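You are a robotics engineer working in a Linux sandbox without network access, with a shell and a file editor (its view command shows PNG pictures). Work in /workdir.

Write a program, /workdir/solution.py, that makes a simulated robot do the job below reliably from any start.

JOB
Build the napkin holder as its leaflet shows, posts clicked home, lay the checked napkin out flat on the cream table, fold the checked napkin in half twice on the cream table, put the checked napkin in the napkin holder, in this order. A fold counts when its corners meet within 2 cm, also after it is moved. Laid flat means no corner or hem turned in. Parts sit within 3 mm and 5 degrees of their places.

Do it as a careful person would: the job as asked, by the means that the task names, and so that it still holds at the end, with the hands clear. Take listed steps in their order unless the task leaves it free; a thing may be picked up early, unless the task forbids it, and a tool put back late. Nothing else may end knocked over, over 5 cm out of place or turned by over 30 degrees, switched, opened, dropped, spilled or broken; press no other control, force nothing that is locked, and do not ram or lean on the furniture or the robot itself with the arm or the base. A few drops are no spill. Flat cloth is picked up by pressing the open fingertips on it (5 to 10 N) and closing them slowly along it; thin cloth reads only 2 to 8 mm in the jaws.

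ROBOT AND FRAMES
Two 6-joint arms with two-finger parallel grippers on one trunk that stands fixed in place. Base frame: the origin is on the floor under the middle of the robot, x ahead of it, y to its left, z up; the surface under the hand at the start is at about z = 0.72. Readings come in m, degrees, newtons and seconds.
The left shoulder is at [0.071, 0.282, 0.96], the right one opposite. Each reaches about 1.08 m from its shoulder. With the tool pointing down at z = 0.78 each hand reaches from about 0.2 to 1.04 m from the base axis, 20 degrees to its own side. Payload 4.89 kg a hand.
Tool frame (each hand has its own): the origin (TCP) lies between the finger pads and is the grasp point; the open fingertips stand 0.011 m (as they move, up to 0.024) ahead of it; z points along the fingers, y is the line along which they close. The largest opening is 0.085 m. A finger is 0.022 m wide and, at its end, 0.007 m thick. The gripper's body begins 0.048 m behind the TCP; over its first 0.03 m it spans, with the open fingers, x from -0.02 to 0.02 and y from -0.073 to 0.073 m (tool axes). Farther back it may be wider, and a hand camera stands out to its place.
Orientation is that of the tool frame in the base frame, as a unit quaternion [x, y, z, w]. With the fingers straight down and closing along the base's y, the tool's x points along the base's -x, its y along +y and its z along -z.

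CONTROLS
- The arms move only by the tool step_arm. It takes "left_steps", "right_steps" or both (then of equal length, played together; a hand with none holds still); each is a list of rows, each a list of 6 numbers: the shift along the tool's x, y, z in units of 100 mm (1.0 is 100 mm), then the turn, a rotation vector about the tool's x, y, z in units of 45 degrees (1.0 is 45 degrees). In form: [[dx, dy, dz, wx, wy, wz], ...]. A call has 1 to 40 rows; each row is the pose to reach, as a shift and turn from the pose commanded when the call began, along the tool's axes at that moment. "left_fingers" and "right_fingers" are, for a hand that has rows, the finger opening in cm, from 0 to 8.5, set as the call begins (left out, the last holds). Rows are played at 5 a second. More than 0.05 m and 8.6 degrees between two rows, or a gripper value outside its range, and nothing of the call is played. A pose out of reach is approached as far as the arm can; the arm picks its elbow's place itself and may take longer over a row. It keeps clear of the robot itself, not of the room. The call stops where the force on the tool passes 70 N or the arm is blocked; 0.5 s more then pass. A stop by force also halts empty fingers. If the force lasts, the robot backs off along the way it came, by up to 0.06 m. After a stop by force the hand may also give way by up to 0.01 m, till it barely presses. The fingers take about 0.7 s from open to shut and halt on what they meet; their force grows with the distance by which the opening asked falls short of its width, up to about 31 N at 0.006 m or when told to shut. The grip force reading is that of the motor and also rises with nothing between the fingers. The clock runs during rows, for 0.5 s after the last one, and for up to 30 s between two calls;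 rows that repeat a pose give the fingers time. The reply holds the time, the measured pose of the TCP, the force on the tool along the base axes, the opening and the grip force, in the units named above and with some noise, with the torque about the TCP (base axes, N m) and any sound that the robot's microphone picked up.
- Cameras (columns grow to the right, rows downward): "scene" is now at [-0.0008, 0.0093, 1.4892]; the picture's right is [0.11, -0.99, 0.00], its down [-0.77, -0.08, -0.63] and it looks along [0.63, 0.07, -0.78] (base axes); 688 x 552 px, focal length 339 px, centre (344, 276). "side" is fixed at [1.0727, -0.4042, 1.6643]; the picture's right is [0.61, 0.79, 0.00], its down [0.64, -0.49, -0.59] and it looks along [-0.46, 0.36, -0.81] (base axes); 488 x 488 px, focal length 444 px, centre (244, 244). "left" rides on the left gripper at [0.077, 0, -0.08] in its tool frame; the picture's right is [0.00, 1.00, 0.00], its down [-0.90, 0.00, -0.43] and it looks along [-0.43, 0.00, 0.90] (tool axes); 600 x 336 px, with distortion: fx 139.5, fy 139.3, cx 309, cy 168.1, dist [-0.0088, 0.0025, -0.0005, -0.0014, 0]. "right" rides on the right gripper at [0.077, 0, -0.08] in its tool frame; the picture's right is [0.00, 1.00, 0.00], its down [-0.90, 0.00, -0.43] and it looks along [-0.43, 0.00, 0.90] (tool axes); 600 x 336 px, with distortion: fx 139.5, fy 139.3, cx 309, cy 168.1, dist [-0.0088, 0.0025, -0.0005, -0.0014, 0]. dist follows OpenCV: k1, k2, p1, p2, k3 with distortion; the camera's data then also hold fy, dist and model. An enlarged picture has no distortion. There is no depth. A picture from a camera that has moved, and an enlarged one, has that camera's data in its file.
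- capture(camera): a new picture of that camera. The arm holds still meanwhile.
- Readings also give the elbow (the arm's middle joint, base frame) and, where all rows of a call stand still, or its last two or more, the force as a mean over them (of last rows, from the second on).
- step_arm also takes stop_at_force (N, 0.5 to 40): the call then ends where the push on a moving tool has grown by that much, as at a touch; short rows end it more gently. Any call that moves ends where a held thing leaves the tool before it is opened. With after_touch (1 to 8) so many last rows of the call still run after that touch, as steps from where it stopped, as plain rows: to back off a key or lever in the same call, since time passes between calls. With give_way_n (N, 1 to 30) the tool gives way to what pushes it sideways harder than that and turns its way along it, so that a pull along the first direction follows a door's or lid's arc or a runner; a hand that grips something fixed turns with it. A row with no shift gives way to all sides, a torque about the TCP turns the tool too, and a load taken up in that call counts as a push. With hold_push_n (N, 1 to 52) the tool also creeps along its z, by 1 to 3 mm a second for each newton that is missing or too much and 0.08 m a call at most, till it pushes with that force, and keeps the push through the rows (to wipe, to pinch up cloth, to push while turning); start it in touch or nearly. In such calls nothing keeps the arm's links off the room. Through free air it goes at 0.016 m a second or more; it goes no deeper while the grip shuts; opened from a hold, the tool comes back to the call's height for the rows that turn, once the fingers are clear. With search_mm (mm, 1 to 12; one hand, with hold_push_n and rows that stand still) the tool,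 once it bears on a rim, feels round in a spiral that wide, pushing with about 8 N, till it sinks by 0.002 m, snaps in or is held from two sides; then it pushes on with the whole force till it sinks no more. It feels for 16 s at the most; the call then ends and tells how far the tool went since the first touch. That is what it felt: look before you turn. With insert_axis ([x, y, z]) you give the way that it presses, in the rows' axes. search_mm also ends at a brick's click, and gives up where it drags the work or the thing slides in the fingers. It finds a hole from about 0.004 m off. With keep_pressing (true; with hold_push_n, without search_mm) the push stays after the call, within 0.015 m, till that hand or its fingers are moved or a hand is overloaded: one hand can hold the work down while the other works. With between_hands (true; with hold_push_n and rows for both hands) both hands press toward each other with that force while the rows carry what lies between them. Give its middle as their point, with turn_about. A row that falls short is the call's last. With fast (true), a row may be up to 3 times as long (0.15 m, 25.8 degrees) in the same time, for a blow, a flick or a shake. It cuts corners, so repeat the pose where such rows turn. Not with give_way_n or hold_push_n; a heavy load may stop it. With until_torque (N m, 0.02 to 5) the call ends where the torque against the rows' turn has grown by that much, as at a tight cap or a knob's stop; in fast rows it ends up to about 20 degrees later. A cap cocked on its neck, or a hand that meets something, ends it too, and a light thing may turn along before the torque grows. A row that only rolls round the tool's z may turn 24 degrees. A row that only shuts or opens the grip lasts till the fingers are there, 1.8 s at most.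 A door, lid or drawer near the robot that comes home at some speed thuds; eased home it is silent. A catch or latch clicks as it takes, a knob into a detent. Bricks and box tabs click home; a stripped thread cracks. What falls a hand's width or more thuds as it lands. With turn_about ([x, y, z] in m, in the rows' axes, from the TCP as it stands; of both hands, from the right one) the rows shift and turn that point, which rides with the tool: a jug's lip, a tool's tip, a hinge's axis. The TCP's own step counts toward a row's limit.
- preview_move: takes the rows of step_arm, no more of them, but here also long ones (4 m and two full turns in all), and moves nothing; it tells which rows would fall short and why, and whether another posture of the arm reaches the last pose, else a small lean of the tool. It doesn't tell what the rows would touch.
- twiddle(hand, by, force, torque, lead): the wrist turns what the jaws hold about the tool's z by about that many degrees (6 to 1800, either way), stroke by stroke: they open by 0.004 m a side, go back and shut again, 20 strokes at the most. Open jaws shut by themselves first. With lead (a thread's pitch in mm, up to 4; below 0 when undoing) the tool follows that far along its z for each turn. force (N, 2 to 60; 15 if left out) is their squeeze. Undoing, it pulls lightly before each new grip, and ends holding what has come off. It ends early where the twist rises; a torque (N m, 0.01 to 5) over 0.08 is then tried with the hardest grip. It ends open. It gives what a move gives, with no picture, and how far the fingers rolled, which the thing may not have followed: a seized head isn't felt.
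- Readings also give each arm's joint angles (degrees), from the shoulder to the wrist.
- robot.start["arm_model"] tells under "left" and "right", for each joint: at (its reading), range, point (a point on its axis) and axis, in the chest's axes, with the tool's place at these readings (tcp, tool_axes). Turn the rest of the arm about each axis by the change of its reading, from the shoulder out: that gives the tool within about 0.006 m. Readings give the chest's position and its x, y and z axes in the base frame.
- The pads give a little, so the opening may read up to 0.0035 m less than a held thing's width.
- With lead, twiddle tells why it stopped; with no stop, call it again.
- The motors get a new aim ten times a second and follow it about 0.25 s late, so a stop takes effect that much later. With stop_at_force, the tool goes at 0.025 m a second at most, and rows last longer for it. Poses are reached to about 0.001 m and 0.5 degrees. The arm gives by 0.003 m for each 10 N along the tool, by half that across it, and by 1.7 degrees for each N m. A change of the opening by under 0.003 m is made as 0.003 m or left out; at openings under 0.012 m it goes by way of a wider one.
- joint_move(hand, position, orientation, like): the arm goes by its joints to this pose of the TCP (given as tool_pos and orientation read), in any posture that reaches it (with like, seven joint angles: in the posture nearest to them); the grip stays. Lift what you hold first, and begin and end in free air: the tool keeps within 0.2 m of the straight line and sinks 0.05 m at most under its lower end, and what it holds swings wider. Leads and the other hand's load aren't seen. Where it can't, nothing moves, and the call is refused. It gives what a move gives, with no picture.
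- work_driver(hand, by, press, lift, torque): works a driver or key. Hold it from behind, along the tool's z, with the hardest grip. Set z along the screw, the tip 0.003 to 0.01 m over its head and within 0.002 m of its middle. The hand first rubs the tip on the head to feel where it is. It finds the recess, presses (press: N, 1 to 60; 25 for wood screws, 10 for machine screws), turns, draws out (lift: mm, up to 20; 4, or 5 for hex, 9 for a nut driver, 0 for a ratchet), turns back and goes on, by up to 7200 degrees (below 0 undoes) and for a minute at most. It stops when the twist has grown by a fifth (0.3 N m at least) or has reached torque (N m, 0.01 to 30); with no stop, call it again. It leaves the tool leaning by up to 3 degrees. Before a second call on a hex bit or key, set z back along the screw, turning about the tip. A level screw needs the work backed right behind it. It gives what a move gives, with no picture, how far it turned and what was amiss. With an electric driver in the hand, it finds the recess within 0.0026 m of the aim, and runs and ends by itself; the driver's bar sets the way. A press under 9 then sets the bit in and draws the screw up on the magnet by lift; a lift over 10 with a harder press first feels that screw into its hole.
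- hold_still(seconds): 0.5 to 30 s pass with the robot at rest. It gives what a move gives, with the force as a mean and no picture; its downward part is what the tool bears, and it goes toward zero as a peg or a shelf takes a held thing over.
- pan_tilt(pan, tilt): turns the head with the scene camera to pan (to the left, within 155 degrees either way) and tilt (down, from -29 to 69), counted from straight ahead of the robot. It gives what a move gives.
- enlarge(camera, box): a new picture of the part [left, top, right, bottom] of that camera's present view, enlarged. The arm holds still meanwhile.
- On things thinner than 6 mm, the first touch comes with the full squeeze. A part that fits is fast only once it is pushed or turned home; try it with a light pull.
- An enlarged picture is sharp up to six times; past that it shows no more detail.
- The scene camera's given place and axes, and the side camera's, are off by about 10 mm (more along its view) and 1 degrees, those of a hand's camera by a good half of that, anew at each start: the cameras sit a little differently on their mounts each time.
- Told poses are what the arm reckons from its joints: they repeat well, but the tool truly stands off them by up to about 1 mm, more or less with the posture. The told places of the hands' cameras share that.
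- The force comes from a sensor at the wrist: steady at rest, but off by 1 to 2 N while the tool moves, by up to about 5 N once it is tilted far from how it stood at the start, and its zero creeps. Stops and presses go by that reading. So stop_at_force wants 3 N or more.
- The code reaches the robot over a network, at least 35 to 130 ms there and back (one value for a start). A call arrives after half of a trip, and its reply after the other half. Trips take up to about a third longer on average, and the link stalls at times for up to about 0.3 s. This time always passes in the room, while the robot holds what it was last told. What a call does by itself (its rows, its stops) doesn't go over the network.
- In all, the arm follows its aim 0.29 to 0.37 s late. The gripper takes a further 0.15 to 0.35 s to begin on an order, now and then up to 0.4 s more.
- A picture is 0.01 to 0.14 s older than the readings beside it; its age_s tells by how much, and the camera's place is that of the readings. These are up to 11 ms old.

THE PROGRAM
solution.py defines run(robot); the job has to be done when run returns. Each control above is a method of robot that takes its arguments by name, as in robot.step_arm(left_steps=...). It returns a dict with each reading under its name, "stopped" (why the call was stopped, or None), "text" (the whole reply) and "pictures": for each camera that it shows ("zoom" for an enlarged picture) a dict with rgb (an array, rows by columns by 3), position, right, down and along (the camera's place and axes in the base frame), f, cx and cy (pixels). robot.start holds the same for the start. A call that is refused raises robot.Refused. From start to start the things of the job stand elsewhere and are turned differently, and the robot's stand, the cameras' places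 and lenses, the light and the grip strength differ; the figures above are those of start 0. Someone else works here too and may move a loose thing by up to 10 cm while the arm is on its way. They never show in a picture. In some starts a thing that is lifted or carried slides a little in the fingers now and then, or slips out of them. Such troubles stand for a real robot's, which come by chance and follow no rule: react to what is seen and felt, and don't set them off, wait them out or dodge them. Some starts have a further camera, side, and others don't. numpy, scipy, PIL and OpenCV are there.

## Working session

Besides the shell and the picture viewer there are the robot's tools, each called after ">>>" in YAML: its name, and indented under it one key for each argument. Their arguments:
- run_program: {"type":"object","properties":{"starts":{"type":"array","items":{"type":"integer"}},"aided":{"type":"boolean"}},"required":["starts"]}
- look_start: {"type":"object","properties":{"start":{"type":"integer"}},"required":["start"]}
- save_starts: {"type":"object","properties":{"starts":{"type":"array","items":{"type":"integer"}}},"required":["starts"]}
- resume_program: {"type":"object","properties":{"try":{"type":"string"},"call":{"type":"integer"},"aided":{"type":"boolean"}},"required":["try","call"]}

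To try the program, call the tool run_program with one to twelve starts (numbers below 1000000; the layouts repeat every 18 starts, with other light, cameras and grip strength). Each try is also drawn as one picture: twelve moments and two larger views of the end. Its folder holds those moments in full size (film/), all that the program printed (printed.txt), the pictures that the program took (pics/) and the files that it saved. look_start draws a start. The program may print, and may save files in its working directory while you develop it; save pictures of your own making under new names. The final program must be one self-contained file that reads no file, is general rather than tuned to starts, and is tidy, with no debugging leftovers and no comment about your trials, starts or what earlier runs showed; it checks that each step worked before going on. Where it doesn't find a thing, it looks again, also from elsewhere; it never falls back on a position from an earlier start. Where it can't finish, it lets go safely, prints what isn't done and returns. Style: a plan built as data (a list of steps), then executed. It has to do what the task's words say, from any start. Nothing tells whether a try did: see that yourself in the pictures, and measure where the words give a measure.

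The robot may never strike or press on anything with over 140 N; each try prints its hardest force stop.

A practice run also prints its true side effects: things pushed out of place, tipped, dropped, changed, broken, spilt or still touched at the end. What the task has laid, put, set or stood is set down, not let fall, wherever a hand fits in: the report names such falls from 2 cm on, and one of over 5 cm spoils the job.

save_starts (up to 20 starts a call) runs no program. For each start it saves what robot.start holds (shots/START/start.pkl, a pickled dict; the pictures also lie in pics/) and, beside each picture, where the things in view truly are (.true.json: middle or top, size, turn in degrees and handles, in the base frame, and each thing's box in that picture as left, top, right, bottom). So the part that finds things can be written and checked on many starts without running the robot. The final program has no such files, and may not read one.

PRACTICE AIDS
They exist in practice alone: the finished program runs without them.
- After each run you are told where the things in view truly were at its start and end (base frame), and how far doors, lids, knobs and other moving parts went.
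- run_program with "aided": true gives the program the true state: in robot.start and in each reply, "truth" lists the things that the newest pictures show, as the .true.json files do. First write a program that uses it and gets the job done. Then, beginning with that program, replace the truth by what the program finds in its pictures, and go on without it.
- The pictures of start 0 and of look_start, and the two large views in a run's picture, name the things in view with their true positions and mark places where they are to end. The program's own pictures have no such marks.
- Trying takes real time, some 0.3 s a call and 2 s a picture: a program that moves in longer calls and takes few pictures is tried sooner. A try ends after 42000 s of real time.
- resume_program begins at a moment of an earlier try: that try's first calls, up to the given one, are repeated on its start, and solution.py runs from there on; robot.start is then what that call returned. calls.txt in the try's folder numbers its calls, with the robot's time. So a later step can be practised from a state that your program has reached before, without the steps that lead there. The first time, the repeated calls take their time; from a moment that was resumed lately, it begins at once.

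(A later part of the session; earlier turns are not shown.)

>>> run_program:
  starts: [84,85,86,87,88,89,90,91,92,93,94,95]
  aided: true

```text
start 84: the program ran to its end; ended at 3287 s after 1403 calls; force stops 0; side effects: nh napkin is still touched; picture: runs/062_start84/film.png
truly, at the start (base frame, m): oak slat middle [0.612, 0.096, 0.736], turned -91.0 degrees; oak slat middle [0.576, 0.049, 0.736], turned -91.0 degrees; oak slat middle [0.854, -0.122, 0.736], turned -178.0 degrees; oak slat middle [0.864, -0.258, 0.736], turned 160.0 degrees; grooved post middle [0.593, -0.279, 0.735], turned 143.0 degrees; grooved post middle [0.72, -0.332, 0.735], turned -21.0 degrees; grooved post middle [0.604, -0.161, 0.735], turned -122.0 degrees; grooved post middle [0.696, -0.247, 0.735], turned 72.0 degrees; checked napkin middle [0.781, 0.406, 0.74], its own corners [[0.71, 0.413, 0.721], [0.793, 0.307, 0.722], [0.918, 0.425, 0.721], [0.73, 0.524, 0.721]], 25% lying open; cream table top [0.885, -0.27, 0.72], turned -90.0 degrees; napkin holder top [0.79, 0.045, 0.732], turned -90.0 degrees; napkin holder middle [0.79, 0.045, 0.73], turned -90.0 degrees
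truly, at the end (base frame, m): oak slat middle [0.764, -0.283, 0.76], turned 0.0 degrees; oak slat middle [0.764, -0.503, 0.76], turned 0.0 degrees; oak slat middle [0.655, -0.393, 0.76], turned 90.0 degrees; oak slat middle [0.874, -0.392, 0.76], turned -90.0 degrees; grooved post middle [0.874, -0.282, 0.756], turned -179.0 degrees; grooved post middle [0.654, -0.283, 0.756], turned -180.0 degrees; grooved post middle [0.875, -0.502, 0.756], turned -89.0 degrees; grooved post middle [0.655, -0.503, 0.756], turned -88.0 degrees; checked napkin middle [0.668, 0.068, 0.733], its own corners [[0.831, 0.226, 0.731], [0.821, -0.108, 0.721], [0.529, -0.065, 0.681], [0.547, 0.228, 0.781]], 87% lying open; cream table top [0.885, -0.27, 0.72], turned -90.0 degrees; napkin holder top [0.764, -0.393, 0.732], turned -90.0 degrees; napkin holder middle [0.764, -0.393, 0.73], turned -90.0 degrees
truly, parts that move: left front window handle turns from 0 (shut) to 90 (open) degrees: 0 at the start, 0 to 0 on the way, 0 at the end
slide the near slat in: the part is no longer where it was
TIME UP

start 85: the program ran to its end; ended at 2773 s after 1188 calls; force stops 0; side effects: none; picture: runs/062_start85/film.png
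truly, at the start (base frame, m): oak slat middle [0.737, 0.072, 0.736], turned -90.0 degrees; oak slat middle [0.691, 0.088, 0.736], turned -86.0 degrees; oak slat middle [0.927, -0.212, 0.736], turned -176.0 degrees; oak slat middle [0.916, -0.137, 0.736], turned 167.0 degrees; grooved post middle [0.754, -0.136, 0.744], turned -85.0 degrees; grooved post middle [0.742, -0.278, 0.735], turned -118.0 degrees; grooved post middle [0.748, -0.334, 0.735], turned 35.0 degrees; grooved post middle [0.674, -0.138, 0.735], turned 145.0 degrees; checked napkin middle [0.894, 0.387, 0.741], its own corners [[0.839, 0.386, 0.723], [0.945, 0.301, 0.722], [0.872, 0.421, 0.758], [0.827, 0.497, 0.721]], 17% lying open; cream table top [0.985, -0.27, 0.72], turned -90.0 degrees; napkin holder top [0.89, 0.045, 0.732], turned -90.0 degrees
truly, at the end (base frame, m): oak slat middle [0.754, -0.286, 0.76], turned 0.0 degrees; oak slat middle [0.753, -0.507, 0.76], turned 0.0 degrees; oak slat middle [0.863, -0.396, 0.76], turned -90.0 degrees; oak slat middle [0.644, -0.396, 0.76], turned -90.0 degrees; grooved post middle [0.864, -0.287, 0.756], turned -90.0 degrees; grooved post middle [0.643, -0.506, 0.756], turned -90.0 degrees; grooved post middle [0.644, -0.286, 0.756], turned 180.0 degrees; grooved post middle [0.863, -0.507, 0.756], turned -179.0 degrees; checked napkin middle [0.842, 0.027, 0.725], its own corners [[0.864, 0.262, 0.721], [0.734, 0.036, 0.734], [0.87, -0.214, 0.73], [0.712, 0.034, 0.721]], 35% lying open; cream table top [0.985, -0.27, 0.72], turned -90.0 degrees; napkin holder top [0.753, -0.397, 0.732], turned -90.0 degrees
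lay the napkin out flat: the napkin does not come flat
TIME UP

start 86: the program ran to its end; ended at 3052 s after 1408 calls; force stops 0; side effects: none; picture: runs/062_start86/film.png
truly, at the start (base frame, m): oak slat middle [0.44, -0.432, 0.736], turned -89.0 degrees; oak slat middle [0.397, -0.439, 0.736], turned -95.0 degrees; oak slat middle [0.568, -0.67, 0.736], turned -180.0 degrees; oak slat middle [0.652, -0.801, 0.736], turned -26.0 degrees; grooved post middle [0.496, -0.865, 0.735], turned -134.0 degrees; grooved post middle [0.383, -0.745, 0.735], turned 87.0 degrees; grooved post middle [0.414, -0.668, 0.735], turned -66.0 degrees; grooved post middle [0.49, -0.771, 0.735], turned 56.0 degrees; checked napkin middle [0.57, -0.096, 0.745], its own corners [[0.505, -0.086, 0.723], [0.595, -0.186, 0.726], [0.684, -0.106, 0.721], [0.544, 0.03, 0.722]], 24% lying open; cream table top [0.685, -0.77, 0.72], turned -90.0 degrees; napkin holder top [0.59, -0.455, 0.732], turned -90.0 degrees; napkin holder middle [0.59, -0.455, 0.73], turned -90.0 degrees; shutter rail middle [0.625, 0.36, 0.816], turned -90.0 degrees
truly, at the end (base frame, m): oak slat middle [0.589, -0.344, 0.76], turned 0.0 degrees; oak slat middle [0.59, -0.565, 0.76], turned 0.0 degrees; oak slat middle [0.479, -0.454, 0.76], turned -90.0 degrees; oak slat middle [0.699, -0.454, 0.76], turned 90.0 degrees; grooved post middle [0.698, -0.344, 0.756], turned 90.0 degrees; grooved post middle [0.48, -0.565, 0.756], turned 90.0 degrees; grooved post middle [0.478, -0.345, 0.756], turned 1.0 degrees; grooved post middle [0.7, -0.564, 0.756], turned -179.0 degrees; checked napkin middle [0.572, -0.018, 0.722], its own corners [[0.688, 0.148, 0.748], [0.695,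 -0.173, 0.739], [0.409, -0.186, 0.727], [0.437, 0.129, 0.721]], 87% lying open; cream table top [0.685, -0.77, 0.72], turned -90.0 degrees; napkin holder top [0.589, -0.454, 0.732], turned -90.0 degrees
truly, parts that move: left front window handle turns from 0 (shut) to 90 (open) degrees: 0 at the start, 0 to 0 on the way, 0 at the end
lay the napkin out flat: the napkin does not come flat
TIME UP

start 87: the program ran to its end; ended at 3018 s after 1338 calls; force stops 0; side effects: none; picture: runs/062_start87/film.png
truly, at the start (base frame, m): oak slat middle [0.669, -0.042, 0.736], turned -91.0 degrees; oak slat middle [0.631, -0.018, 0.736], turned -94.0 degrees; oak slat middle [0.879, -0.385, 0.736], turned 56.0 degrees; oak slat middle [0.866, -0.268, 0.736], turned 3.0 degrees; grooved post middle [0.654, -0.182, 0.735], turned 52.0 degrees; grooved post middle [0.678, -0.247, 0.735], turned -67.0 degrees; grooved post middle [0.742, -0.337, 0.735], turned 57.0 degrees; grooved post middle [0.891, -0.218, 0.735], turned -108.0 degrees; checked napkin middle [0.839, 0.286, 0.74], its own corners [[0.771, 0.317, 0.721], [0.813, 0.192, 0.723], [0.917, 0.322, 0.749], [0.857, 0.408, 0.721]], 25% lying open; cream table top [0.935, -0.37, 0.72], turned -90.0 degrees; napkin holder top [0.84, -0.055, 0.732], turned -90.0 degrees; napkin holder middle [0.84, -0.055, 0.73], turned -90.0 degrees
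truly, at the end (base frame, m): oak slat middle [0.808, -0.296, 0.76], turned -180.0 degrees; oak slat middle [0.809, -0.516, 0.76], turned 0.0 degrees; oak slat middle [0.699, -0.406, 0.76], turned 90.0 degrees; oak slat middle [0.918, -0.405, 0.76], turned 90.0 degrees; grooved post middle [0.919, -0.516, 0.756], turned -180.0 degrees; grooved post middle [0.918, -0.296, 0.756], turned -179.0 degrees; grooved post middle [0.699, -0.516, 0.756], turned -177.0 degrees; grooved post middle [0.698, -0.296, 0.756], turned 180.0 degrees; checked napkin middle [0.821, 0.024, 0.724], its own corners [[0.669, 0.183, 0.722], [0.87, 0.158, 0.734], [0.932, -0.141, 0.743], [0.681, -0.119, 0.732]], 75% lying open; cream table top [0.935, -0.37, 0.72], turned -90.0 degrees; napkin holder top [0.809, -0.406, 0.732], turned -90.0 degrees; napkin holder leaflet middle [1.151, -0.241, 0.853], turned -85.0 degrees; napkin holder middle [0.809, -0.406, 0.73], turned -90.0 degrees
click the far left post home: the fingers did not shut on the part
slide the right slat in: the part does not go in
TIME UP

start 88: the program ran to its end; ended at 837 s after 446 calls; force stops 0; side effects: none; picture: runs/062_start88/film.png
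truly, at the start (base frame, m): oak slat middle [0.374, 0.002, 0.736], turned -88.0 degrees; oak slat middle [0.326, -0.004, 0.736], turned -81.0 degrees; oak slat middle [0.554, -0.183, 0.736], turned 1.0 degrees; oak slat middle [0.588, -0.219, 0.736], turned -2.0 degrees; grooved post middle [0.526, -0.322, 0.735], turned 172.0 degrees; grooved post middle [0.519, -0.401, 0.735], turned -72.0 degrees; grooved post middle [0.34, -0.163, 0.735], turned -143.0 degrees; grooved post middle [0.412, -0.275, 0.735], turned -113.0 degrees; checked napkin middle [0.569, 0.338, 0.741], its own corners [[0.517, 0.345, 0.734], [0.577, 0.25, 0.722], [0.649, 0.351, 0.721], [0.518, 0.461, 0.721]], 20% lying open; cream table top [0.635, -0.32, 0.72], turned -90.0 degrees; napkin holder top [0.54, -0.005, 0.732], turned -90.0 degrees; napkin holder leaflet middle [0.821, -0.305, 0.853], turned -93.0 degrees; napkin holder middle [0.54, -0.005, 0.73], turned -90.0 degrees
truly, at the end (base frame, m): oak slat middle [0.514, -0.154, 0.76], turned 180.0 degrees; oak slat middle [0.512, -0.375, 0.76], turned 0.0 degrees; oak slat middle [0.404, -0.264, 0.76], turned -90.0 degrees; oak slat middle [0.623, -0.265, 0.76], turned 90.0 degrees; grooved post middle [0.403, -0.374, 0.756], turned 90.0 degrees; grooved post middle [0.624, -0.155, 0.756], turned 179.0 degrees; grooved post middle [0.623, -0.375, 0.756], turned 90.0 degrees; grooved post middle [0.404, -0.154, 0.756], turned 0.0 degrees; checked napkin middle [0.716, 0.321, 0.721], its own corners [[0.531, 0.46, 0.726], [0.576, 0.131, 0.725], [0.901, 0.183, 0.721], [0.845, 0.485, 0.721]], 97% lying open; cream table top [0.635, -0.32, 0.72], turned -90.0 degrees; napkin holder top [0.513, -0.265, 0.732], turned -90.0 degrees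; child t-shirt middle [0.557, -0.75, 0.742], its own corners (two of the hem, then the upper outer ends) [[0.507, -0.773, 0.723], [0.561, -0.744, 0.722], [0.589, -0.812, 0.721], [0.513, -0.635, 0.722]], the middle of its top edge [0.602, -0.715, 0.722], 22% lying open; left front window handle middle [1.029, 0.092, 1.277], turned to 0.0 degrees (shut 0.0, open 90.0)
truly, parts that move: left front window handle turns from 0 (shut) to 90 (open) degrees: 0 at the start, 0 to 0 on the way, 0 at the end
click the far left post home: the fingers did not shut on the part
lay the napkin out flat: no free way for the left hand
lay the napkin out flat: no free way for the left hand
letting go: no free way for the left hand
Not done: lay the napkin out flat; fold the napkin in half; fold the napkin in half again; put the napkin in the holder; take the hands away

start 89: the program ran to its end; ended at 2383 s after 1119 calls; force stops 0; side effects: none; picture: runs/062_start89/film.png
truly, at the start (base frame, m): oak slat middle [0.572, 0.032, 0.736], turned -93.0 degrees; oak slat middle [0.522, 0.031, 0.736], turned -88.0 degrees; oak slat middle [0.754, -0.173, 0.736], turned 4.0 degrees; oak slat middle [0.737, -0.322, 0.736], turned 163.0 degrees; grooved post middle [0.778, -0.244, 0.735], turned 4.0 degrees; grooved post middle [0.54, -0.166, 0.735], turned 39.0 degrees; grooved post middle [0.649, -0.24, 0.744], turned -77.0 degrees; grooved post middle [0.541, -0.312, 0.735], turned -130.0 degrees; checked napkin middle [0.707, 0.383, 0.74], its own corners [[0.657, 0.366, 0.732], [0.755, 0.291, 0.722], [0.669, 0.362, 0.759], [0.631, 0.48, 0.721]], 17% lying open; cream table top [0.835, -0.32, 0.72], turned -90.0 degrees; napkin holder top [0.74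, -0.005, 0.732], turned -90.0 degrees; napkin holder middle [0.74, -0.005, 0.73], turned -90.0 degrees; napkin holder leaflet middle [0.999, -0.226, 0.853], turned -87.0 degrees
truly, at the end (base frame, m): oak slat middle [0.709, -0.289, 0.76], turned 0.0 degrees; oak slat middle [0.709, -0.509, 0.76], turned 0.0 degrees; oak slat middle [0.6, -0.399, 0.76], turned -90.0 degrees; oak slat middle [0.819, -0.398, 0.76], turned -90.0 degrees; grooved post middle [0.82, -0.509, 0.756], turned 180.0 degrees; grooved post middle [0.599, -0.29, 0.756], turned -89.0 degrees; grooved post middle [0.819, -0.289, 0.756], turned -89.0 degrees; grooved post middle [0.6, -0.51, 0.756], turned 90.0 degrees; checked napkin middle [0.689, -0.394, 0.738], its own corners [[0.606, -0.431, 0.777], [0.608, -0.43, 0.763], [0.632, -0.479, 0.746], [0.606, -0.437, 0.751]], 26% lying open; cream table top [0.835, -0.32, 0.72], turned -90.0 degrees; napkin holder top [0.709, -0.399, 0.732], turned -90.0 degrees; brass hinge middle [0.622, 0.81, 0.769], turned -90.0 degrees; brass hinge middle [0.622, 0.89, 0.769], turned -90.0 degrees
truly, parts that move: left front window handle turns from 0 (shut) to 90 (open) degrees: 0 at the start, 0 to 0 on the way, 0 at the end
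click the near right post home: the fingers did not shut on the part
slide the right slat in: the part is no longer where it was
slide the far slat in: the part has slipped in or out of the fingers
Done.

start 90: the program ran to its end; ended at 2185 s after 971 calls; force stops 0; side effects: none; picture: runs/062_start90/film.png
truly, at the start (base frame, m): oak slat middle [0.523, 0.045, 0.736], turned -90.0 degrees; oak slat middle [0.489, 0.169, 0.736], turned 90.0 degrees; oak slat middle [0.637, -0.116, 0.736], turned 5.0 degrees; oak slat middle [0.701, -0.163, 0.736], turned 0.0 degrees; grooved post middle [0.59, -0.237, 0.735], turned -113.0 degrees; grooved post middle [0.461, -0.015, 0.735], turned 156.0 degrees; grooved post middle [0.803, -0.245, 0.735], turned -52.0 degrees; grooved post middle [0.522, -0.323, 0.735], turned 99.0 degrees; checked napkin middle [0.646, 0.419, 0.742], its own corners [[0.589, 0.449, 0.721], [0.632, 0.322, 0.725], [0.679, 0.314, 0.747], [0.668, 0.551, 0.721]], 24% lying open; cream table top [0.785, -0.27, 0.72], turned -90.0 degrees; napkin holder top [0.671, 0.046, 0.732], turned 89.0 degrees; napkin holder middle [0.671, 0.046, 0.73], turned 89.0 degrees; napkin holder leaflet middle [0.974, -0.224, 0.853], turned -97.0 degrees
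truly, at the end (base frame, m): oak slat middle [0.643, -0.255, 0.76], turned 179.0 degrees; oak slat middle [0.64, -0.475, 0.76], turned 179.0 degrees; oak slat middle [0.532, -0.363, 0.76], turned -91.0 degrees; oak slat middle [0.751, -0.365, 0.76], turned 89.0 degrees; grooved post middle [0.53, -0.473, 0.756], turned 0.0 degrees; grooved post middle [0.753, -0.256, 0.756], turned -90.0 degrees; grooved post middle [0.75, -0.476, 0.756], turned -91.0 degrees; grooved post middle [0.533, -0.253, 0.756], turned 179.0 degrees; checked napkin middle [0.637, 0.027, 0.729], its own corners [[0.648, 0.257, 0.727], [0.606, 0.038, 0.721], [0.646, -0.21, 0.729], [0.625, 0.04, 0.721]], 24% lying open; cream table top [0.785, -0.27, 0.72], turned -90.0 degrees; napkin holder top [0.641, -0.365, 0.732], turned 89.0 degrees; napkin holder middle [0.641, -0.365, 0.73], turned 89.0 degrees; napkin holder leaflet middle [0.974, -0.224, 0.853], turned -97.0 degrees
truly, parts that move: left front window handle turns from 0 (shut) to 90 (open) degrees: 0 at the start, 0 to 0 on the way, 0 at the end
slide the near slat in: the part has slipped in or out of the fingers
lay the napkin out flat: the napkin does not come flat
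TIME UP

start 91: the program ran to its end; ended at 2269 s after 1115 calls; force stops 0; side effects: nh napkin on the floor; picture: runs/062_start91/film.png
truly, at the start (base frame, m): oak slat middle [0.624, 0.128, 0.736], turned -92.0 degrees; oak slat middle [0.575, 0.074, 0.736], turned 81.0 degrees; oak slat middle [0.854, -0.114, 0.736], turned -4.0 degrees; oak slat middle [0.815, -0.181, 0.736], turned 6.0 degrees; grooved post middle [0.653, -0.322, 0.735], turned -180.0 degrees; grooved post middle [0.756, -0.276, 0.735], turned 151.0 degrees; grooved post middle [0.658, -0.221, 0.735], turned -149.0 degrees; grooved post middle [0.637, -0.134, 0.735], turned 92.0 degrees; checked napkin middle [0.812, 0.461, 0.741], its own corners [[0.74, 0.455, 0.721], [0.833, 0.373, 0.721], [0.902, 0.505, 0.745], [0.774, 0.589, 0.722]], 23% lying open; cream table top [0.885, -0.27, 0.72], turned -90.0 degrees; napkin holder top [0.79, 0.045, 0.732], turned -90.0 degrees
truly, at the end (base frame, m): oak slat middle [0.761, -0.285, 0.76], turned -180.0 degrees; oak slat middle [0.761, -0.505, 0.76], turned -180.0 degrees; oak slat middle [0.652, -0.395, 0.76], turned -90.0 degrees; oak slat middle [0.871, -0.395, 0.76], turned -90.0 degrees; grooved post middle [0.651, -0.285, 0.756], turned -180.0 degrees; grooved post middle [0.651, -0.505, 0.756], turned 180.0 degrees; grooved post middle [0.871, -0.505, 0.756], turned -90.0 degrees; grooved post middle [0.871, -0.285, 0.756], turned -180.0 degrees; checked napkin middle [0.602, 0.089, 0.013], its own corners [[0.54, -0.034, 0.001], [0.605, 0.189, 0.011], [0.541, 0.26, 0.001], [0.549, 0.039, 0.001]], 24% lying open; cream table top [0.885, -0.27, 0.72], turned -90.0 degrees; napkin holder top [0.761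, -0.395, 0.732], turned -90.0 degrees
truly, parts that move: left front window handle turns from 0 (shut) to 90 (open) degrees: 0 at the start, 0 to 0 on the way, 0 at the end
slide the right slat in: the part has slipped in or out of the fingers
lay the napkin out flat: the napkin does not come flat
lay the napkin out flat: the napkin does not come flat
Not done: lay the napkin out flat; fold the napkin in half; fold the napkin in half again; put the napkin in the holder; take the hands away

start 92: the program ran to its end; ended at 2902 s after 1258 calls; force stops 0; side effects: none; picture: runs/062_start92/film.png
truly, at the start (base frame, m): oak slat middle [0.673, 0.055, 0.736], turned -97.0 degrees; oak slat middle [0.618, -0.005, 0.736], turned -94.0 degrees; oak slat middle [0.863, -0.12, 0.736], turned 0.0 degrees; oak slat middle [0.962, -0.248, 0.736], turned 127.0 degrees; grooved post middle [0.741, -0.319, 0.735], turned 112.0 degrees; grooved post middle [0.656, -0.28, 0.735], turned -30.0 degrees; grooved post middle [0.768, -0.171, 0.735], turned 94.0 degrees; grooved post middle [0.853, -0.263, 0.735], turned 158.0 degrees; checked napkin middle [0.893, 0.466, 0.739], its own corners [[0.841, 0.461, 0.738], [0.896, 0.364, 0.723], [0.904, 0.504, 0.756], [0.843, 0.587, 0.721]], 22% lying open; cream table top [0.935, -0.27, 0.72], turned -90.0 degrees; napkin holder top [0.84, 0.045, 0.732], turned -90.0 degrees; napkin holder middle [0.84, 0.045, 0.73], turned -90.0 degrees
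truly, at the end (base frame, m): oak slat middle [0.713, -0.284, 0.76], turned -1.0 degrees; oak slat middle [0.709, -0.505, 0.76], turned -1.0 degrees; oak slat middle [0.601, -0.392, 0.76], turned -91.0 degrees; oak slat middle [0.821, -0.395, 0.76], turned -91.0 degrees; grooved post middle [0.6, -0.503, 0.756], turned 88.0 degrees; grooved post middle [0.603, -0.283, 0.756], turned 179.0 degrees; grooved post middle [0.823, -0.286, 0.756], turned 179.0 degrees; grooved post middle [0.82, -0.506, 0.756], turned 179.0 degrees; checked napkin middle [0.883, 0.035, 0.724], its own corners [[0.736, 0.193, 0.721], [0.944, 0.172, 0.75], [0.902, -0.115, 0.727], [0.749, -0.116, 0.73]], 70% lying open; cream table top [0.935, -0.27, 0.72], turned -90.0 degrees; napkin holder top [0.711, -0.394, 0.732], turned -91.0 degrees; napkin holder leaflet middle [1.15, -0.268, 0.853], turned -88.0 degrees; napkin holder middle [0.711, -0.394, 0.73], turned -91.0 degrees
put the napkin in the holder: once more
TIME UP

start 93: the program ran to its end; ended at 2652 s after 1175 calls; force stops 0; side effects: none; picture: runs/062_start93/film.png
truly, at the start (base frame, m): oak slat middle [0.52, 0.038, 0.736], turned -88.0 degrees; oak slat middle [0.467, -0.04, 0.736], turned -101.0 degrees; oak slat middle [0.723, -0.295, 0.736], turned -153.0 degrees; oak slat middle [0.69, -0.176, 0.736], turned -1.0 degrees; grooved post middle [0.613, -0.126, 0.735], turned -56.0 degrees; grooved post middle [0.585, -0.239, 0.735], turned 72.0 degrees; grooved post middle [0.498, -0.293, 0.735], turned -146.0 degrees; grooved post middle [0.499, -0.213, 0.735], turned 42.0 degrees; checked napkin middle [0.726, 0.487, 0.744], its own corners [[0.68, 0.533, 0.721], [0.73, 0.402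, 0.727], [0.808, 0.537, 0.731], [0.717, 0.624, 0.721]], 21% lying open; cream table top [0.785, -0.27, 0.72], turned -90.0 degrees; napkin holder top [0.69, 0.045, 0.732], turned -90.0 degrees; napkin holder middle [0.69, 0.045, 0.73], turned -90.0 degrees; napkin holder leaflet middle [0.936, -0.062, 0.853], turned -89.0 degrees
truly, at the end (base frame, m): oak slat middle [0.658, -0.27, 0.76], turned -180.0 degrees; oak slat middle [0.659, -0.49, 0.76], turned 0.0 degrees; oak slat middle [0.549, -0.38, 0.76], turned 90.0 degrees; oak slat middle [0.768, -0.378, 0.76], turned 90.0 degrees; grooved post middle [0.55, -0.491, 0.756], turned 1.0 degrees; grooved post middle [0.548, -0.271, 0.756], turned -180.0 degrees; grooved post middle [0.77, -0.489, 0.756], turned -179.0 degrees; grooved post middle [0.768, -0.269, 0.756], turned -180.0 degrees; checked napkin middle [0.655, -0.024, 0.732], its own corners [[0.653, 0.009, 0.735], [0.632, 0.18, 0.721], [0.643, 0.027, 0.726], [0.637, -0.164, 0.721]], 46% lying open; cream table top [0.785, -0.27, 0.72], turned -90.0 degrees; napkin holder top [0.659, -0.38, 0.732], turned -90.0 degrees; napkin holder middle [0.659, -0.38, 0.73], turned -90.0 degrees; napkin holder leaflet middle [0.949, -0.062, 0.853], turned -90.0 degrees
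truly, parts that move: left front window handle turns from 0 (shut) to 90 (open) degrees: 0 at the start, 0 to 0 on the way, 0 at the end
click the far right post home: the right hand did not get there: None
click the near right post home: the fingers did not shut on the part
put the napkin in the holder: once more
TIME UP

start 94: the program ran to its end; ended at 2325 s after 1044 calls; force stops 0; side effects: none; picture: runs/062_start94/film.png
truly, at the start (base frame, m): oak slat middle [0.427, -0.317, 0.736], turned -87.0 degrees; oak slat middle [0.388, -0.315, 0.736], turned -93.0 degrees; oak slat middle [0.605, -0.526, 0.736], turned 5.0 degrees; oak slat middle [0.613, -0.565, 0.736], turned 0.0 degrees; grooved post middle [0.5, -0.647, 0.735], turned 38.0 degrees; grooved post middle [0.418, -0.613, 0.735], turned -121.0 degrees; grooved post middle [0.614, -0.704, 0.735], turned 95.0 degrees; grooved post middle [0.608, -0.634, 0.735], turned 73.0 degrees; checked napkin middle [0.578, 0.047, 0.739], its own corners [[0.524, 0.048, 0.728], [0.571, -0.053, 0.723], [0.582, 0.127, 0.744], [0.543, 0.164, 0.721]], 19% lying open; cream table top [0.685, -0.67, 0.72], turned -90.0 degrees; napkin holder top [0.59, -0.355, 0.732], turned -90.0 degrees; napkin holder middle [0.59, -0.355, 0.73], turned -90.0 degrees
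truly, at the end (base frame, m): oak slat middle [0.589, -0.268, 0.76], turned -1.0 degrees; oak slat middle [0.585, -0.488, 0.76], turned -1.0 degrees; oak slat middle [0.478, -0.376, 0.76], turned 89.0 degrees; oak slat middle [0.698, -0.379, 0.76], turned 89.0 degrees; grooved post middle [0.699, -0.269, 0.756], turned -178.0 degrees; grooved post middle [0.476, -0.486, 0.756], turned -90.0 degrees; grooved post middle [0.696, -0.489, 0.756], turned -91.0 degrees; grooved post middle [0.479, -0.266, 0.756], turned 0.0 degrees; checked napkin middle [0.702, 0.056, 0.725], its own corners [[0.762, 0.287, 0.721], [0.625, 0.059, 0.728], [0.751, -0.185, 0.721], [0.58, 0.057, 0.723]], 34% lying open; cream table top [0.685, -0.67, 0.72], turned -90.0 degrees; napkin holder top [0.587, -0.378, 0.732], turned -91.0 degrees; shutter rail middle [0.625, 0.46, 0.816], turned -90.0 degrees; rail block middle [0.625, 0.5, 0.733], turned -90.0 degrees; napkin holder middle [0.587, -0.378, 0.73], turned -91.0 degrees; locking peg middle [0.528, 0.46, 0.751], turned -90.0 degrees; shutter rail middle [0.625, 0.54, 0.816], turned -90.0 degrees
lay the napkin out flat: the napkin does not come flat
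TIME UP

start 95: the program ran to its end; ended at 2740 s after 1280 calls; force stops 0; side effects: none; picture: runs/062_start95/film.png
truly, at the start (base frame, m): oak slat middle [0.565, 0.049, 0.736], turned 100.0 degrees; oak slat middle [0.513, 0.091, 0.736], turned 92.0 degrees; oak slat middle [0.76, -0.168, 0.736], turned -1.0 degrees; oak slat middle [0.741, -0.333, 0.736], turned 24.0 degrees; grooved post middle [0.692, -0.234, 0.735], turned -124.0 degrees; grooved post middle [0.82, -0.245, 0.735], turned -137.0 degrees; grooved post middle [0.587, -0.37, 0.735], turned 37.0 degrees; grooved post middle [0.621, -0.243, 0.735], turned 160.0 degrees; checked napkin middle [0.696, 0.369, 0.741], its own corners [[0.641, 0.382, 0.738], [0.721, 0.276, 0.722], [0.649, 0.333, 0.761], [0.615, 0.483, 0.721]], 19% lying open; cream table top [0.835, -0.32, 0.72], turned -90.0 degrees; napkin holder top [0.74, -0.005, 0.732], turned -90.0 degrees; napkin holder leaflet middle [1.038, -0.296, 0.853], turned -85.0 degrees; napkin holder middle [0.74, -0.005, 0.73], turned -90.0 degrees
truly, at the end (base frame, m): oak slat middle [0.713, -0.291, 0.76], turned 180.0 degrees; oak slat middle [0.71, -0.512, 0.76], turned 179.0 degrees; oak slat middle [0.601, -0.399, 0.76], turned -91.0 degrees; oak slat middle [0.821, -0.402, 0.76], turned 89.0 degrees; grooved post middle [0.603, -0.29, 0.756], turned 178.0 degrees; grooved post middle [0.6, -0.51, 0.756], turned 179.0 degrees; grooved post middle [0.82, -0.512, 0.756], turned 179.0 degrees; grooved post middle [0.823, -0.292, 0.756], turned 178.0 degrees; checked napkin middle [0.712, 0.037, 0.723], its own corners [[0.537, -0.11, 0.727], [0.814, -0.108, 0.75], [0.816, 0.179, 0.722], [0.579,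 0.214, 0.721]], 83% lying open; cream table top [0.835, -0.32, 0.72], turned -90.0 degrees; napkin holder top [0.712, -0.401, 0.732], turned -91.0 degrees; napkin holder leaflet middle [1.038, -0.296, 0.853], turned -85.0 degrees; napkin holder middle [0.712, -0.401, 0.73], turned -91.0 degrees
truly, parts that move: left front window handle turns from 0 (shut) to 90 (open) degrees: 0 at the start, 0 to 0 on the way, 0 at the end
click the near right post home: the fingers did not shut on the part
TIME UP
```

```bash
cd /workdir; ls runs | tail -14; for s in 84 85 86; do echo == $s; grep ">> " runs/062_start$s/log.txt | sed -n '/STEP lay the/,$p' | grep -E "plan|cloth|TROUBLE|STEP|pinch|span|DEBUG" | cut -c7-150 | head -70; done
```

```text
061_start94
061_start95
062_start84
062_start85
062_start86
062_start87
062_start88
062_start89
062_start90
062_start91
062_start92
062_start93
062_start94
062_start95
== 84
STEP lay the napkin out flat 607
cloth 76 #319 a=0.241 box=0.207x0.203 open=0.25 top=0.786  d=[135, 172, 212, 113, 208, 226] z=[1, 2, 1, 1]
plan cone 3.74 3.41   b push 6 spin 126 way -90 run 0.09 [0.7309 0.0306]
pinch [(0.0019, 36.9)]
cloth 77 #332 a=0.484 box=0.400x0.203 open=0.48 top=0.751  d=[115, 225, 194, 307, 115, 419] z=[1, 3, 1, 8]
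plan tri 2.01 1.96  scrape bb push 6 spin 4 way 0 run 0.09 [0.7309 0.0306]
pinch [(0.0017, 26.0), (0.0024, 34.9)]
span 0.342 0.413
cloth 78 #352 a=0.455 box=0.342x0.273 open=0.44 top=0.758  d=[313, 331, 256, 259, 18, 422] z=[1, 2, 1, 37]
plan sq 1.31 0.84   bd push 3 spin 36 way 180 run 0.01 [0.7309 0.0306]
pinch [(0.0019, 27.4), (0.0017, 27.0)]
span 0.245 0.284
cloth 79 #373 a=0.842 box=0.326x0.316 gap=0.045 open=0.81 top=0.746  d=[224, 326, 319, 285, 375, 432] z=[1, 2, 1, 5]
cloth 80 #410 a=0.831 box=0.316x0.308 gap=0.054 open=0.82 top=0.743  d=[240, 324, 310, 270, 405, 400] z=[1, 1, -15, 5]
plan sq 1.24 0.83 flip  bb push 6 spin -6 way 180 run 0.01 [0.7309 0.0306]
pinch [(0.0019, 27.0), (0.0007, 30.2)]
span 0.238 0.249
cloth 81 #431 a=0.606 box=0.299x0.298 gap=0.152 open=0.6 top=0.752  d=[136, 252, 283, 294, 371, 279] z=[1, 28, 15, 20]
plan sq 3.83 3.68  scrape bb push 6 spin 78 way 0 run 0.09 [0.7309 0.0306]
pinch [(0.0019, 35.2), (0.0017, 33.0)]
span 0.246 0.264
cloth 82 #453 a=0.868 box=0.331x0.304 gap=0.052 open=0.84 top=0.752  d=[227, 326, 286, 307, 393, 418] z=[2, 10, 10, 32]
cloth 83 #485 a=0.894 box=0.330x0.312 gap=0.046 open=0.87 top=0.745  d=[244, 326, 283, 319, 399, 433] z=[4, 6, 11, 25]
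plan sq 0.41 0.27 flip scrape bb push 6 spin 92 way 0 run 0.09 [0.7309 0.0306]
pinch [(0.0019, 31.5), (0.0017, 30.8)]
span 0.267 0.279
cloth 84 #505 a=0.823 box=0.331x0.296 gap=0.058 open=0.8 top=0.753  d=[250, 307, 177, 293, 380, 350] z=[1, 2, 33, 1]
cloth 85 #537 a=0.883 box=0.324x0.321 gap=0.038 open=0.85 top=0.742  d=[259, 295, 283, 287, 440, 349] z=[1, 15, 1, 1]
cloth 86 #566 a=0.954 box=0.334x0.330 gap=0.029 open=0.93 top=0.746  d=[303, 311, 290, 302, 456, 394] z=[1, 26, 1, 1]
cloth 87 #583 a=0.973 box=0.335x0.331 gap=0.029 open=0.96 top=0.745  d=[307, 318, 288, 301, 462, 393] z=[1, 25, 1, 1]
cloth 88 #595 a=0.971 box=0.340x0.329 gap=0.027 open=0.94 top=0.745  d=[305, 317, 288, 299, 456, 395] z=[1, 25, 1, 1]
plan sq 1.05 0.97  scrape bb push 6 spin -1 way 0 run 0.09 [0.7309 0.0306]
pinch [(0.0019, 27.6), (0.0017, 31.6)]
span 0.266 0.281
cloth 89 #616 a=0.975 box=0.335x0.332 gap=0.016 open=0.95 top=0.747  d=[316, 305, 316, 330, 463, 431] z=[1, 27, 5, 1]
cloth 90 #647 a=0.972 box=0.339x0.332 gap=0.014 open=0.95 top=0.744  d=[313, 319, 333, 322, 470, 438] z=[1, 24, 4, 1]
plan sq 0.44 0.44 flip scrape bb push 6 spin 0 way 0 run 0.09 [0.7309 0.0306]
pinch [(0.0, 10.1), (0.0019, 42.8)]
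TROUBLE the fingers did not catch the cloth
cloth 91 #664 a=0.958 box=0.342x0.326 gap=0.014 open=0.94 top=0.745  d=[317, 320, 318, 327, 468, 437] z=[1, 25, 5, 1]
cloth 92 #696 a=0.989 box=0.336x0.333 gap=0.009 open=0.96 top=0.736  d=[325, 325, 332, 327, 460, 466] z=[1, 16, 5, 1]
cloth 93 #707 a=0.947 box=0.343x0.332 gap=0.013 open=0.92 top=0.74  d=[325, 321, 324, 320, 444, 468] z=[1, 20, 5, 1]
plan sq 0.51 0.38 flip scrape bb push 6 spin -86 way 0 run 0.09 [0.7309 0.0306]
pinch [(0.0019, 27.3), (0.0024, 20.8)]
span 0.264 0.273
cloth 94 #727 a=0.810 box=0.335x0.281 gap=0.063 open=0.78 top=0.752  d=[294, 230, 333, 229, 395, 380] z=[1, 32, 10, 10]
cloth 95 #763 a=0.877 box=0.341x0.303 gap=0.053 open=0.85 top=0.74  d=[317, 245, 332, 271, 427, 400] z=[6, 20, 8, 10]
cloth 96 #787 a=0.907 box=0.335x0.307 gap=0.032 open=0.87 top=0.745  d=[314, 305, 334, 271, 427, 438] z=[7, 24, 8, 9]
cloth 97 #802 a=0.913 box=0.338x0.307 gap=0.031 open=0.88 top=0.745  d=[310, 310, 335, 272, 430, 437] z=[6, 21, 8, 9]
plan sq 0.66 0.26   dd push 6 spin 7 way 180 run 0.01 [0.7309 0.0306]
pinch [(0.0017, 26.4), (0.0017, 40.0)]
span 0.239 0.274
cloth 98 #823 a=0.923 box=0.334x0.324 gap=0.041 open=0.89 top=0.739  d=[321, 279, 331, 318, 448, 436] z=[8, 6, 4, 3]
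cloth 99 #856 a=0.977 box=0.337x0.336 gap=0.015 open=0.96 top=0.73  d=[320, 311, 325, 329, 451, 458] z=[8, 5, 6, 2]
cloth 100 #882 a=0.977 box=0.338x0.333 gap=0.021 open=0.94 top=0.73  d=[320, 315, 331, 326, 455, 457] z=[4, 6, 6, 3]
plan sq 0.28 0.27 flip scrape bb push 6 spin 5 way 0 run 0.09 [0.7309 0.0306]
pinch [(0.0017, 42.7), (0.0024, 32.6)]
span 0.266 0.276
cloth 101 #902 a=0.822 box=0.331x0.286 gap=0.065 open=0.79 top=0.738  d=[322, 216, 318, 210, 402, 366] z=[1, 14, 13, 2]
cloth 102 #936 a=0.869 box=0.334x0.324 gap=0.054 open=0.85 top=0.741  d=[320, 224, 255, 239, 360, 375] z=[1, 15, 15, 4]
plan sq 0.84 0.44   bb push 6 spin 2 way 180 run 0.01 [0.7309 0.0306]
pinch [(0.0019, 23.9), (0.0019, 37.0)]
span 0.255 0.273
cloth 103 #957 a=0.855 box=0.330x0.312 gap=0.040 open=0.83 top=0.742  d=[301, 305, 326, 284, 427, 433] z=[4, 10, 3, 1]
cloth 104 #988 a=0.846 box=0.332x0.302 gap=0.066 open=0.85 top=0.729  d=[325, 285, 327, 305, 445, 433] z=[-26, -61, 3, 1]
plan sq 0.72 0.32 flip  bb push 6 spin 6 way 180 run 0.01 [0.7309 0.0306]
pinch [(0.0017, 26.6), (0.0019, 33.9)]
span 0.262 0.279
cloth 105 #1008 a=0.744 box=0.332x0.258 gap=0.092 open=0.74 top=0.743  d=[325, 192, 294, 168, 376, 337] z=[5, 1, 8, 1]
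plan sq 0.67 0.66  scrape dd push 6 spin -4 way 0 run 0.09 [0.7309 0.0306]
== 85
STEP lay the napkin out flat 564
cloth 69 #305 a=0.166 box=0.214x0.106 open=0.17 top=0.788  d=[136, 145, 96, 112, 59, 229] z=[3, 2, 38, 1]
plan cone 3.68 3.37   b push 6 spin 115 way -90 run 0.09 [0.8147 0.0291]
pinch [(0.0036, 15.3)]
cloth 70 #318 a=0.321 box=0.350x0.139 open=0.32 top=0.758  d=[138, 268, 65, 199, 141, 331] z=[1, 1, 6, 1]
plan cone 3.98 3.58   b push 6 spin 168 way -90 run 0.09 [0.8147 0.0291]
pinch [(0.0021, 27.5)]
cloth 71 #331 a=0.320 box=0.378x0.173 open=0.32 top=0.749  d=[288, 311, 170, 168, 24, 368] z=[1, 20, 1, 1]
plan tri 2.38 2.28  scrape bb push 6 spin -12 way 0 run 0.09 [0.7747 0.0291]
pinch [(0.0027, 38.0), (0.0088, 29.8)]
span 0.303 0.378
cloth 72 #351 a=0.596 box=0.320x0.308 open=0.57 top=0.756  d=[317, 316, 78, 244, 191, 392] z=[8, 5, 1, 1]
plan sq 1.47 1.36 flip scrape bb push 6 spin -59 way 0 run 0.09 [0.8147 0.0291]
pinch [(0.0021, 26.8), (0.0027, 8.3)]
span 0.246 0.267
cloth 73 #371 a=0.798 box=0.329x0.292 gap=0.084 open=0.77 top=0.754  d=[311, 203, 320, 246, 403, 370] z=[14, 7, 2, 1]
plan sq 1.41 1.38 flip scrape bb push 6 spin 0 way 0 run 0.09 [0.8147 0.0291]
pinch [(0.0092, 29.9), (0.0021, 24.3)]
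span 0.258 0.28
cloth 74 #391 a=0.845 box=0.325x0.305 gap=0.054 open=0.82 top=0.741  d=[331, 211, 314, 277, 390, 415] z=[1, 1, 12, 21]
cloth 75 #409 a=0.921 box=0.339x0.311 gap=0.038 open=0.89 top=0.744  d=[334, 254, 326, 289, 414, 439] z=[1, 1, 11, 24]
cloth 76 #420 a=0.849 box=0.350x0.311 gap=0.056 open=0.83 top=0.74  d=[328, 229, 326, 306, 369, 466] z=[2, 2, 5, 17]
plan sq 1.2 1.16 flip scrape bb push 6 spin -10 way 0 run 0.09 [0.8147 0.0291]
pinch [(0.0021, 37.5), (0.0021, 19.1)]
span 0.26 0.273
cloth 77 #440 a=0.795 box=0.347x0.280 gap=0.065 open=0.77 top=0.741  d=[316, 233, 297, 128, 359, 344] z=[6, 14, 5, 1]
plan sq 1.8 1.36  scrape bb push 6 spin 102 way 0 run 0.09 [0.8147 0.0291]
pinch [(0.0076, 34.7), (0.0021, 28.9)]
span 0.219 0.233
cloth 78 #462 a=0.773 box=0.335x0.275 gap=0.068 open=0.75 top=0.737  d=[318, 231, 307, 151, 349, 380] z=[6, 6, 10, 1]
plan sq 1.59 1.19  scrape bb push 6 spin 90 way 0 run 0.09 [0.8147 0.0291]
pinch [(0.0021, 26.9), (0.0008, 37.6)]
span 0.25 0.267
TROUBLE the cloth has slipped from the fingers
cloth 79 #484 a=0.371 box=0.387x0.177 open=0.38 top=0.741  d=[165, 316, 318, 134, 397, 51] z=[-86, 5, 5, 10]
plan cone 4.6 4.29   b push 6 spin -22 way 90 run 0.05 [0.8147 0.0291]
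pinch [(0.0017, 28.8)]
cloth 80 #499 a=0.470 box=0.421x0.176 open=0.46 top=0.763  d=[202, 218, 215, 239, 30, 429] z=[2, 10, 2, 1]
plan tri 1.98 1.9  scrape bb push 6 spin 0 way 0 run 0.09 [0.7747 0.0291]
pinch [(0.0084, 31.6), (0.0071, 23.0)]
span 0.354 0.424
cloth 81 #518 a=0.508 box=0.317x0.314 open=0.5 top=0.747 CUT d=[319, 302, 288, 302, 23, 442] z=[1, 2, 1, 3]
cloth 82 #520 a=0.512 box=0.315x0.314 open=0.5 top=0.747  d=[319, 302, 288, 302, 23, 442] z=[1, 2, 1, 3]
plan sq 1.82 1.71 flip scrape bd push 3 spin 41 way 0 run 0.09 [0.8147 0.0291]
pinch [(0.0027, 9.7), (0.0021, 25.4)]
span 0.23 0.257
cloth 83 #540 a=0.811 box=0.334x0.279 gap=0.066 open=0.78 top=0.753  d=[308, 219, 331, 196, 371, 389] z=[2, 24, 1, 8]
cloth 84 #557 a=0.822 box=0.348x0.291 gap=0.069 open=0.79 top=0.744  d=[320, 253, 327, 195, 356, 424] z=[2, 20, 1, 8]
plan sq 1.17 1.13 flip scrape bb push 6 spin -12 way 0 run 0.09 [0.8147 0.0291]
pinch [(0.0021, 25.0), (0.0021, 26.7)]
span 0.262 0.28
cloth 85 #577 a=0.806 box=0.329x0.286 gap=0.064 open=0.79 top=0.741  d=[310, 183, 314, 229, 363, 383] z=[1, 1, 2, 3]
cloth 86 #603 a=0.857 box=0.331x0.321 gap=0.049 open=0.83 top=0.734  d=[312, 211, 331, 277, 381, 422] z=[1, 1, 2, 6]
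cloth 87 #614 a=0.843 box=0.346x0.299 gap=0.054 open=0.82 top=0.734  d=[315, 213, 330, 278, 387, 420] z=[1, 1, 2, 6]
plan sq 1.47 1.43 flip scrape bb push 6 spin 10 way 0 run 0.09 [0.8147 0.0291]
pinch [(0.0008, 27.8), (0.0023, 20.7)]
span 0.258 0.27
cloth 88 #634 a=0.831 box=0.335x0.282 gap=0.058 open=0.81 top=0.748  d=[282, 240, 336, 228, 402, 371] z=[13, 9, 1, 3]
cloth 89 #659 a=0.879 box=0.347x0.308 gap=0.036 open=0.84 top=0.736  d=[320, 285, 329, 253, 402, 439] z=[5, 2, 1, 3]
cloth 90 #676 a=0.889 box=0.340x0.304 gap=0.037 open=0.85 top=0.747  d=[316, 271, 328, 276, 424, 420] z=[27, 2, 1, 3]
plan sq 1.19 1.16 flip scrape bb push 6 spin 4 way 0 run 0.09 [0.8147 0.0291]
pinch [(0.0021, 25.4), (0.0017, 37.7)]
span 0.268 0.283
cloth 91 #696 a=0.804 box=0.337x0.290 gap=0.057 open=0.78 top=0.736  d=[290, 151, 326, 251, 375, 352] z=[7, 12, 4, 5]
cloth 92 #715 a=0.833 box=0.331x0.304 gap=0.058 open=0.81 top=0.736  d=[290, 221, 332, 249, 429, 343] z=[7, 4, 11, 1]
plan sq 1.54 1.18  scrape bb push 6 spin 97 way 0 run 0.09 [0.8147 0.0291]
pinch [(0.0023, 34.0), (0.0023, 30.6)]
span 0.232 0.244
cloth 93 #737 a=0.757 box=0.326x0.293 gap=0.078 open=0.73 top=0.741  d=[292, 143, 304, 238, 335, 365] z=[20, 9, 2, 2]
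plan sq 1.41 0.98  scrape bb push 6 spin 92 way 0 run 0.09 [0.8147 0.0291]
== 86
STEP lay the napkin out flat 403
cloth 65 #252 a=0.223 box=0.212x0.175 open=0.24 top=0.798  d=[135, 120, 195, 122, 180, 222] z=[3, 6, 1, 2]
plan cone 4.09 3.77   b push 6 spin -33 way 90 run 0.05 [ 0.5739 -0.0199]
pinch [(0.002, 12.7)]
cloth 66 #265 a=0.371 box=0.371x0.170 open=0.38 top=0.773  d=[136, 202, 177, 242, 66, 376] z=[1, 3, 1, 6]
plan tri 3.35 2.35   bb push 6 spin -70 way -60 run 0.09 [ 0.6139 -0.0199]
pinch [(0.0015, 29.1), (0.002, 26.1)]
span 0.307 0.372
cloth 67 #285 a=0.474 box=0.322x0.306 open=0.46 top=0.748  d=[327, 325, 293, 296, 4, 422] z=[2, 15, 1, 1]
plan sq 1.09 0.86   db push 3 spin 15 way 180 run 0.09 [ 0.5339 -0.0199]
pinch [(0.0, 8.6), (0.002, 18.2)]
TROUBLE the fingers did not catch the cloth
cloth 68 #302 a=0.452 box=0.325x0.304 open=0.45 top=0.749  d=[324, 322, 294, 299, 5, 427] z=[2, 11, 1, 1]
plan sq 1.44 1.21   db push 6 spin 16 way 180 run 0.09 [ 0.5339 -0.0199]
pinch [(0.0, 9.5), (0.002, 25.7)]
TROUBLE the fingers did not catch the cloth
cloth 69 #319 a=0.457 box=0.322x0.304 open=0.45 top=0.747  d=[326, 325, 293, 298, 5, 426] z=[2, 9, 1, 1]
plan sq 1.86 1.64   db push 6 spin 14 way 180 run 0.09 [ 0.5339 -0.0199]
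pinch [(0.0015, 30.5), (0.002, 23.8)]
span 0.233 0.27
cloth 70 #340 a=0.796 box=0.323x0.306 gap=0.042 open=0.77 top=0.747  d=[305, 260, 305, 303, 389, 439] z=[15, 4, 7, 2]
plan sq 1.01 0.94  scrape dd push 6 spin 8 way 0 run 0.09 [ 0.5339 -0.0199]
pinch [(0.002, 24.6), (0.002, 34.7)]
span 0.214 0.256
cloth 71 #361 a=0.986 box=0.336x0.332 gap=0.019 open=0.95 top=0.736  d=[329, 321, 316, 329, 444, 471] z=[2, 1, 8, 3]
cloth 72 #388 a=0.998 box=0.338x0.334 gap=0.006 open=0.97 top=0.727  d=[336, 333, 324, 333, 475, 462] z=[1, 1, 7, 4]
cloth 73 #405 a=0.984 box=0.338x0.334 gap=0.009 open=0.95 top=0.728  d=[337, 330, 317, 336, 475, 459] z=[1, 1, 8, 4]
plan sq 0.28 0.2 flip scrape bb push 6 spin 4 way 0 run 0.09 [ 0.5339 -0.0199]
pinch [(0.002, 30.7), (0.0008, 17.9)]
span 0.269 0.297
cloth 74 #425 a=0.848 box=0.330x0.298 gap=0.055 open=0.81 top=0.736  d=[328, 253, 325, 218, 401, 404] z=[2, 5, 1, 1]
cloth 75 #461 a=0.867 box=0.343x0.295 gap=0.038 open=0.84 top=0.732  d=[334, 247, 323, 248, 423, 400] z=[2, 5, 1, 1]
plan sq 0.6 0.42  scrape bb push 6 spin 85 way -90 run 0.09 [ 0.5339 -0.0199]
pinch [(0.002, 28.3), (0.002, 23.7)]
span 0.263 0.271
cloth 76 #483 a=0.941 box=0.339x0.328 gap=0.026 open=0.92 top=0.744  d=[338, 330, 315, 303, 467, 442] z=[6, 1, 4, 10]
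cloth 77 #520 a=0.984 box=0.334x0.333 gap=0.012 open=0.95 top=0.728  d=[333, 334, 334, 315, 469, 461] z=[4, 1, 2, 2]
cloth 78 #541 a=0.982 box=0.341x0.334 gap=0.010 open=0.95 top=0.729  d=[337, 332, 331, 322, 458, 477] z=[3, 1, 3, 2]
plan sq 0.31 0.25 flip scrape bb push 6 spin -4 way -90 run 0.09 [ 0.5339 -0.0199]
pinch [(0.0025, 26.8), (0.0015, 30.8)]
span 0.269 0.284
cloth 79 #562 a=0.799 box=0.335x0.282 gap=0.062 open=0.77 top=0.748  d=[313, 228, 298, 142, 379, 327] z=[2, 2, 1, 1]
plan sq 1.38 1.31  scrape dd push 6 spin -8 way 0 run 0.09 [ 0.5339 -0.0199]
pinch [(0.0, 13.9), (0.002, 21.9)]
TROUBLE the fingers did not catch the cloth
cloth 80 #579 a=0.799 box=0.331x0.283 gap=0.063 open=0.77 top=0.748  d=[316, 231, 300, 141, 381, 331] z=[2, 6, 1, 1]
plan sq 1.81 1.74  scrape bb push 6 spin -8 way 0 run 0.09 [ 0.5339 -0.0199]
pinch [(0.0025, 27.3), (0.0032, 21.5)]
span 0.214 0.227
cloth 81 #601 a=0.780 box=0.338x0.268 gap=0.071 open=0.75 top=0.736  d=[324, 212, 325, 184, 370, 390] z=[6, 2, 4, 10]
plan sq 0.67 0.45  scrape dd push 6 spin -88 way 0 run 0.09 [ 0.5339 -0.0199]
pinch [(0.002, 27.2), (0.0, 4.6)]
TROUBLE the fingers did not catch the cloth
cloth 82 #618 a=0.775 box=0.339x0.267 gap=0.072 open=0.74 top=0.736  d=[327, 215, 321, 178, 374, 384] z=[6, 2, 1, 6]
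plan sq 1.2 1.02  scrape bb push 6 spin -88 way 0 run 0.09 [ 0.5339 -0.0199]
pinch [(0.0, 12.2), (0.0025, 29.9)]
TROUBLE the fingers did not catch the cloth
cloth 83 #636 a=0.745 box=0.340x0.260 gap=0.071 open=0.72 top=0.736  d=[326, 207, 317, 179, 371, 378] z=[6, 2, 1, 9]
plan sq 1.56 1.38  scrape bb push 6 spin -88 way 0 run 0.09 [ 0.5339 -0.0199]
pinch [(0.0, 21.0), (0.0025, 19.0)]
TROUBLE the fingers did not catch the cloth
cloth 84 #654 a=0.741 box=0.341x0.263 gap=0.073 open=0.72 top=0.736  d=[326, 208, 314, 181, 369, 379] z=[6, 2, 4, 10]
plan sq 1.7 1.52  scrape bb push 6 spin -86 way 0 run 0.09 [ 0.5339 -0.0199]
pinch [(0.0, 15.0), (0.002, 26.2)]
TROUBLE the fingers did not catch the cloth
cloth 85 #672 a=0.739 box=0.341x0.260 gap=0.071 open=0.71 top=0.736  d=[326, 208, 316, 184, 373, 378] z=[6, 2, 2, 10]
plan sq 1.73 1.67  scrape bb push 6 spin 2 way 0 run 0.09 [ 0.5339 -0.0199]
pinch [(0.0025, 28.2), (0.0027, 13.1)]
span 0.192 0.204
cloth 86 #694 a=0.700 box=0.331x0.264 gap=0.073 open=0.67 top=0.753  d=[315, 192, 317, 190, 366, 372] z=[5, 9, 5, 12]
```

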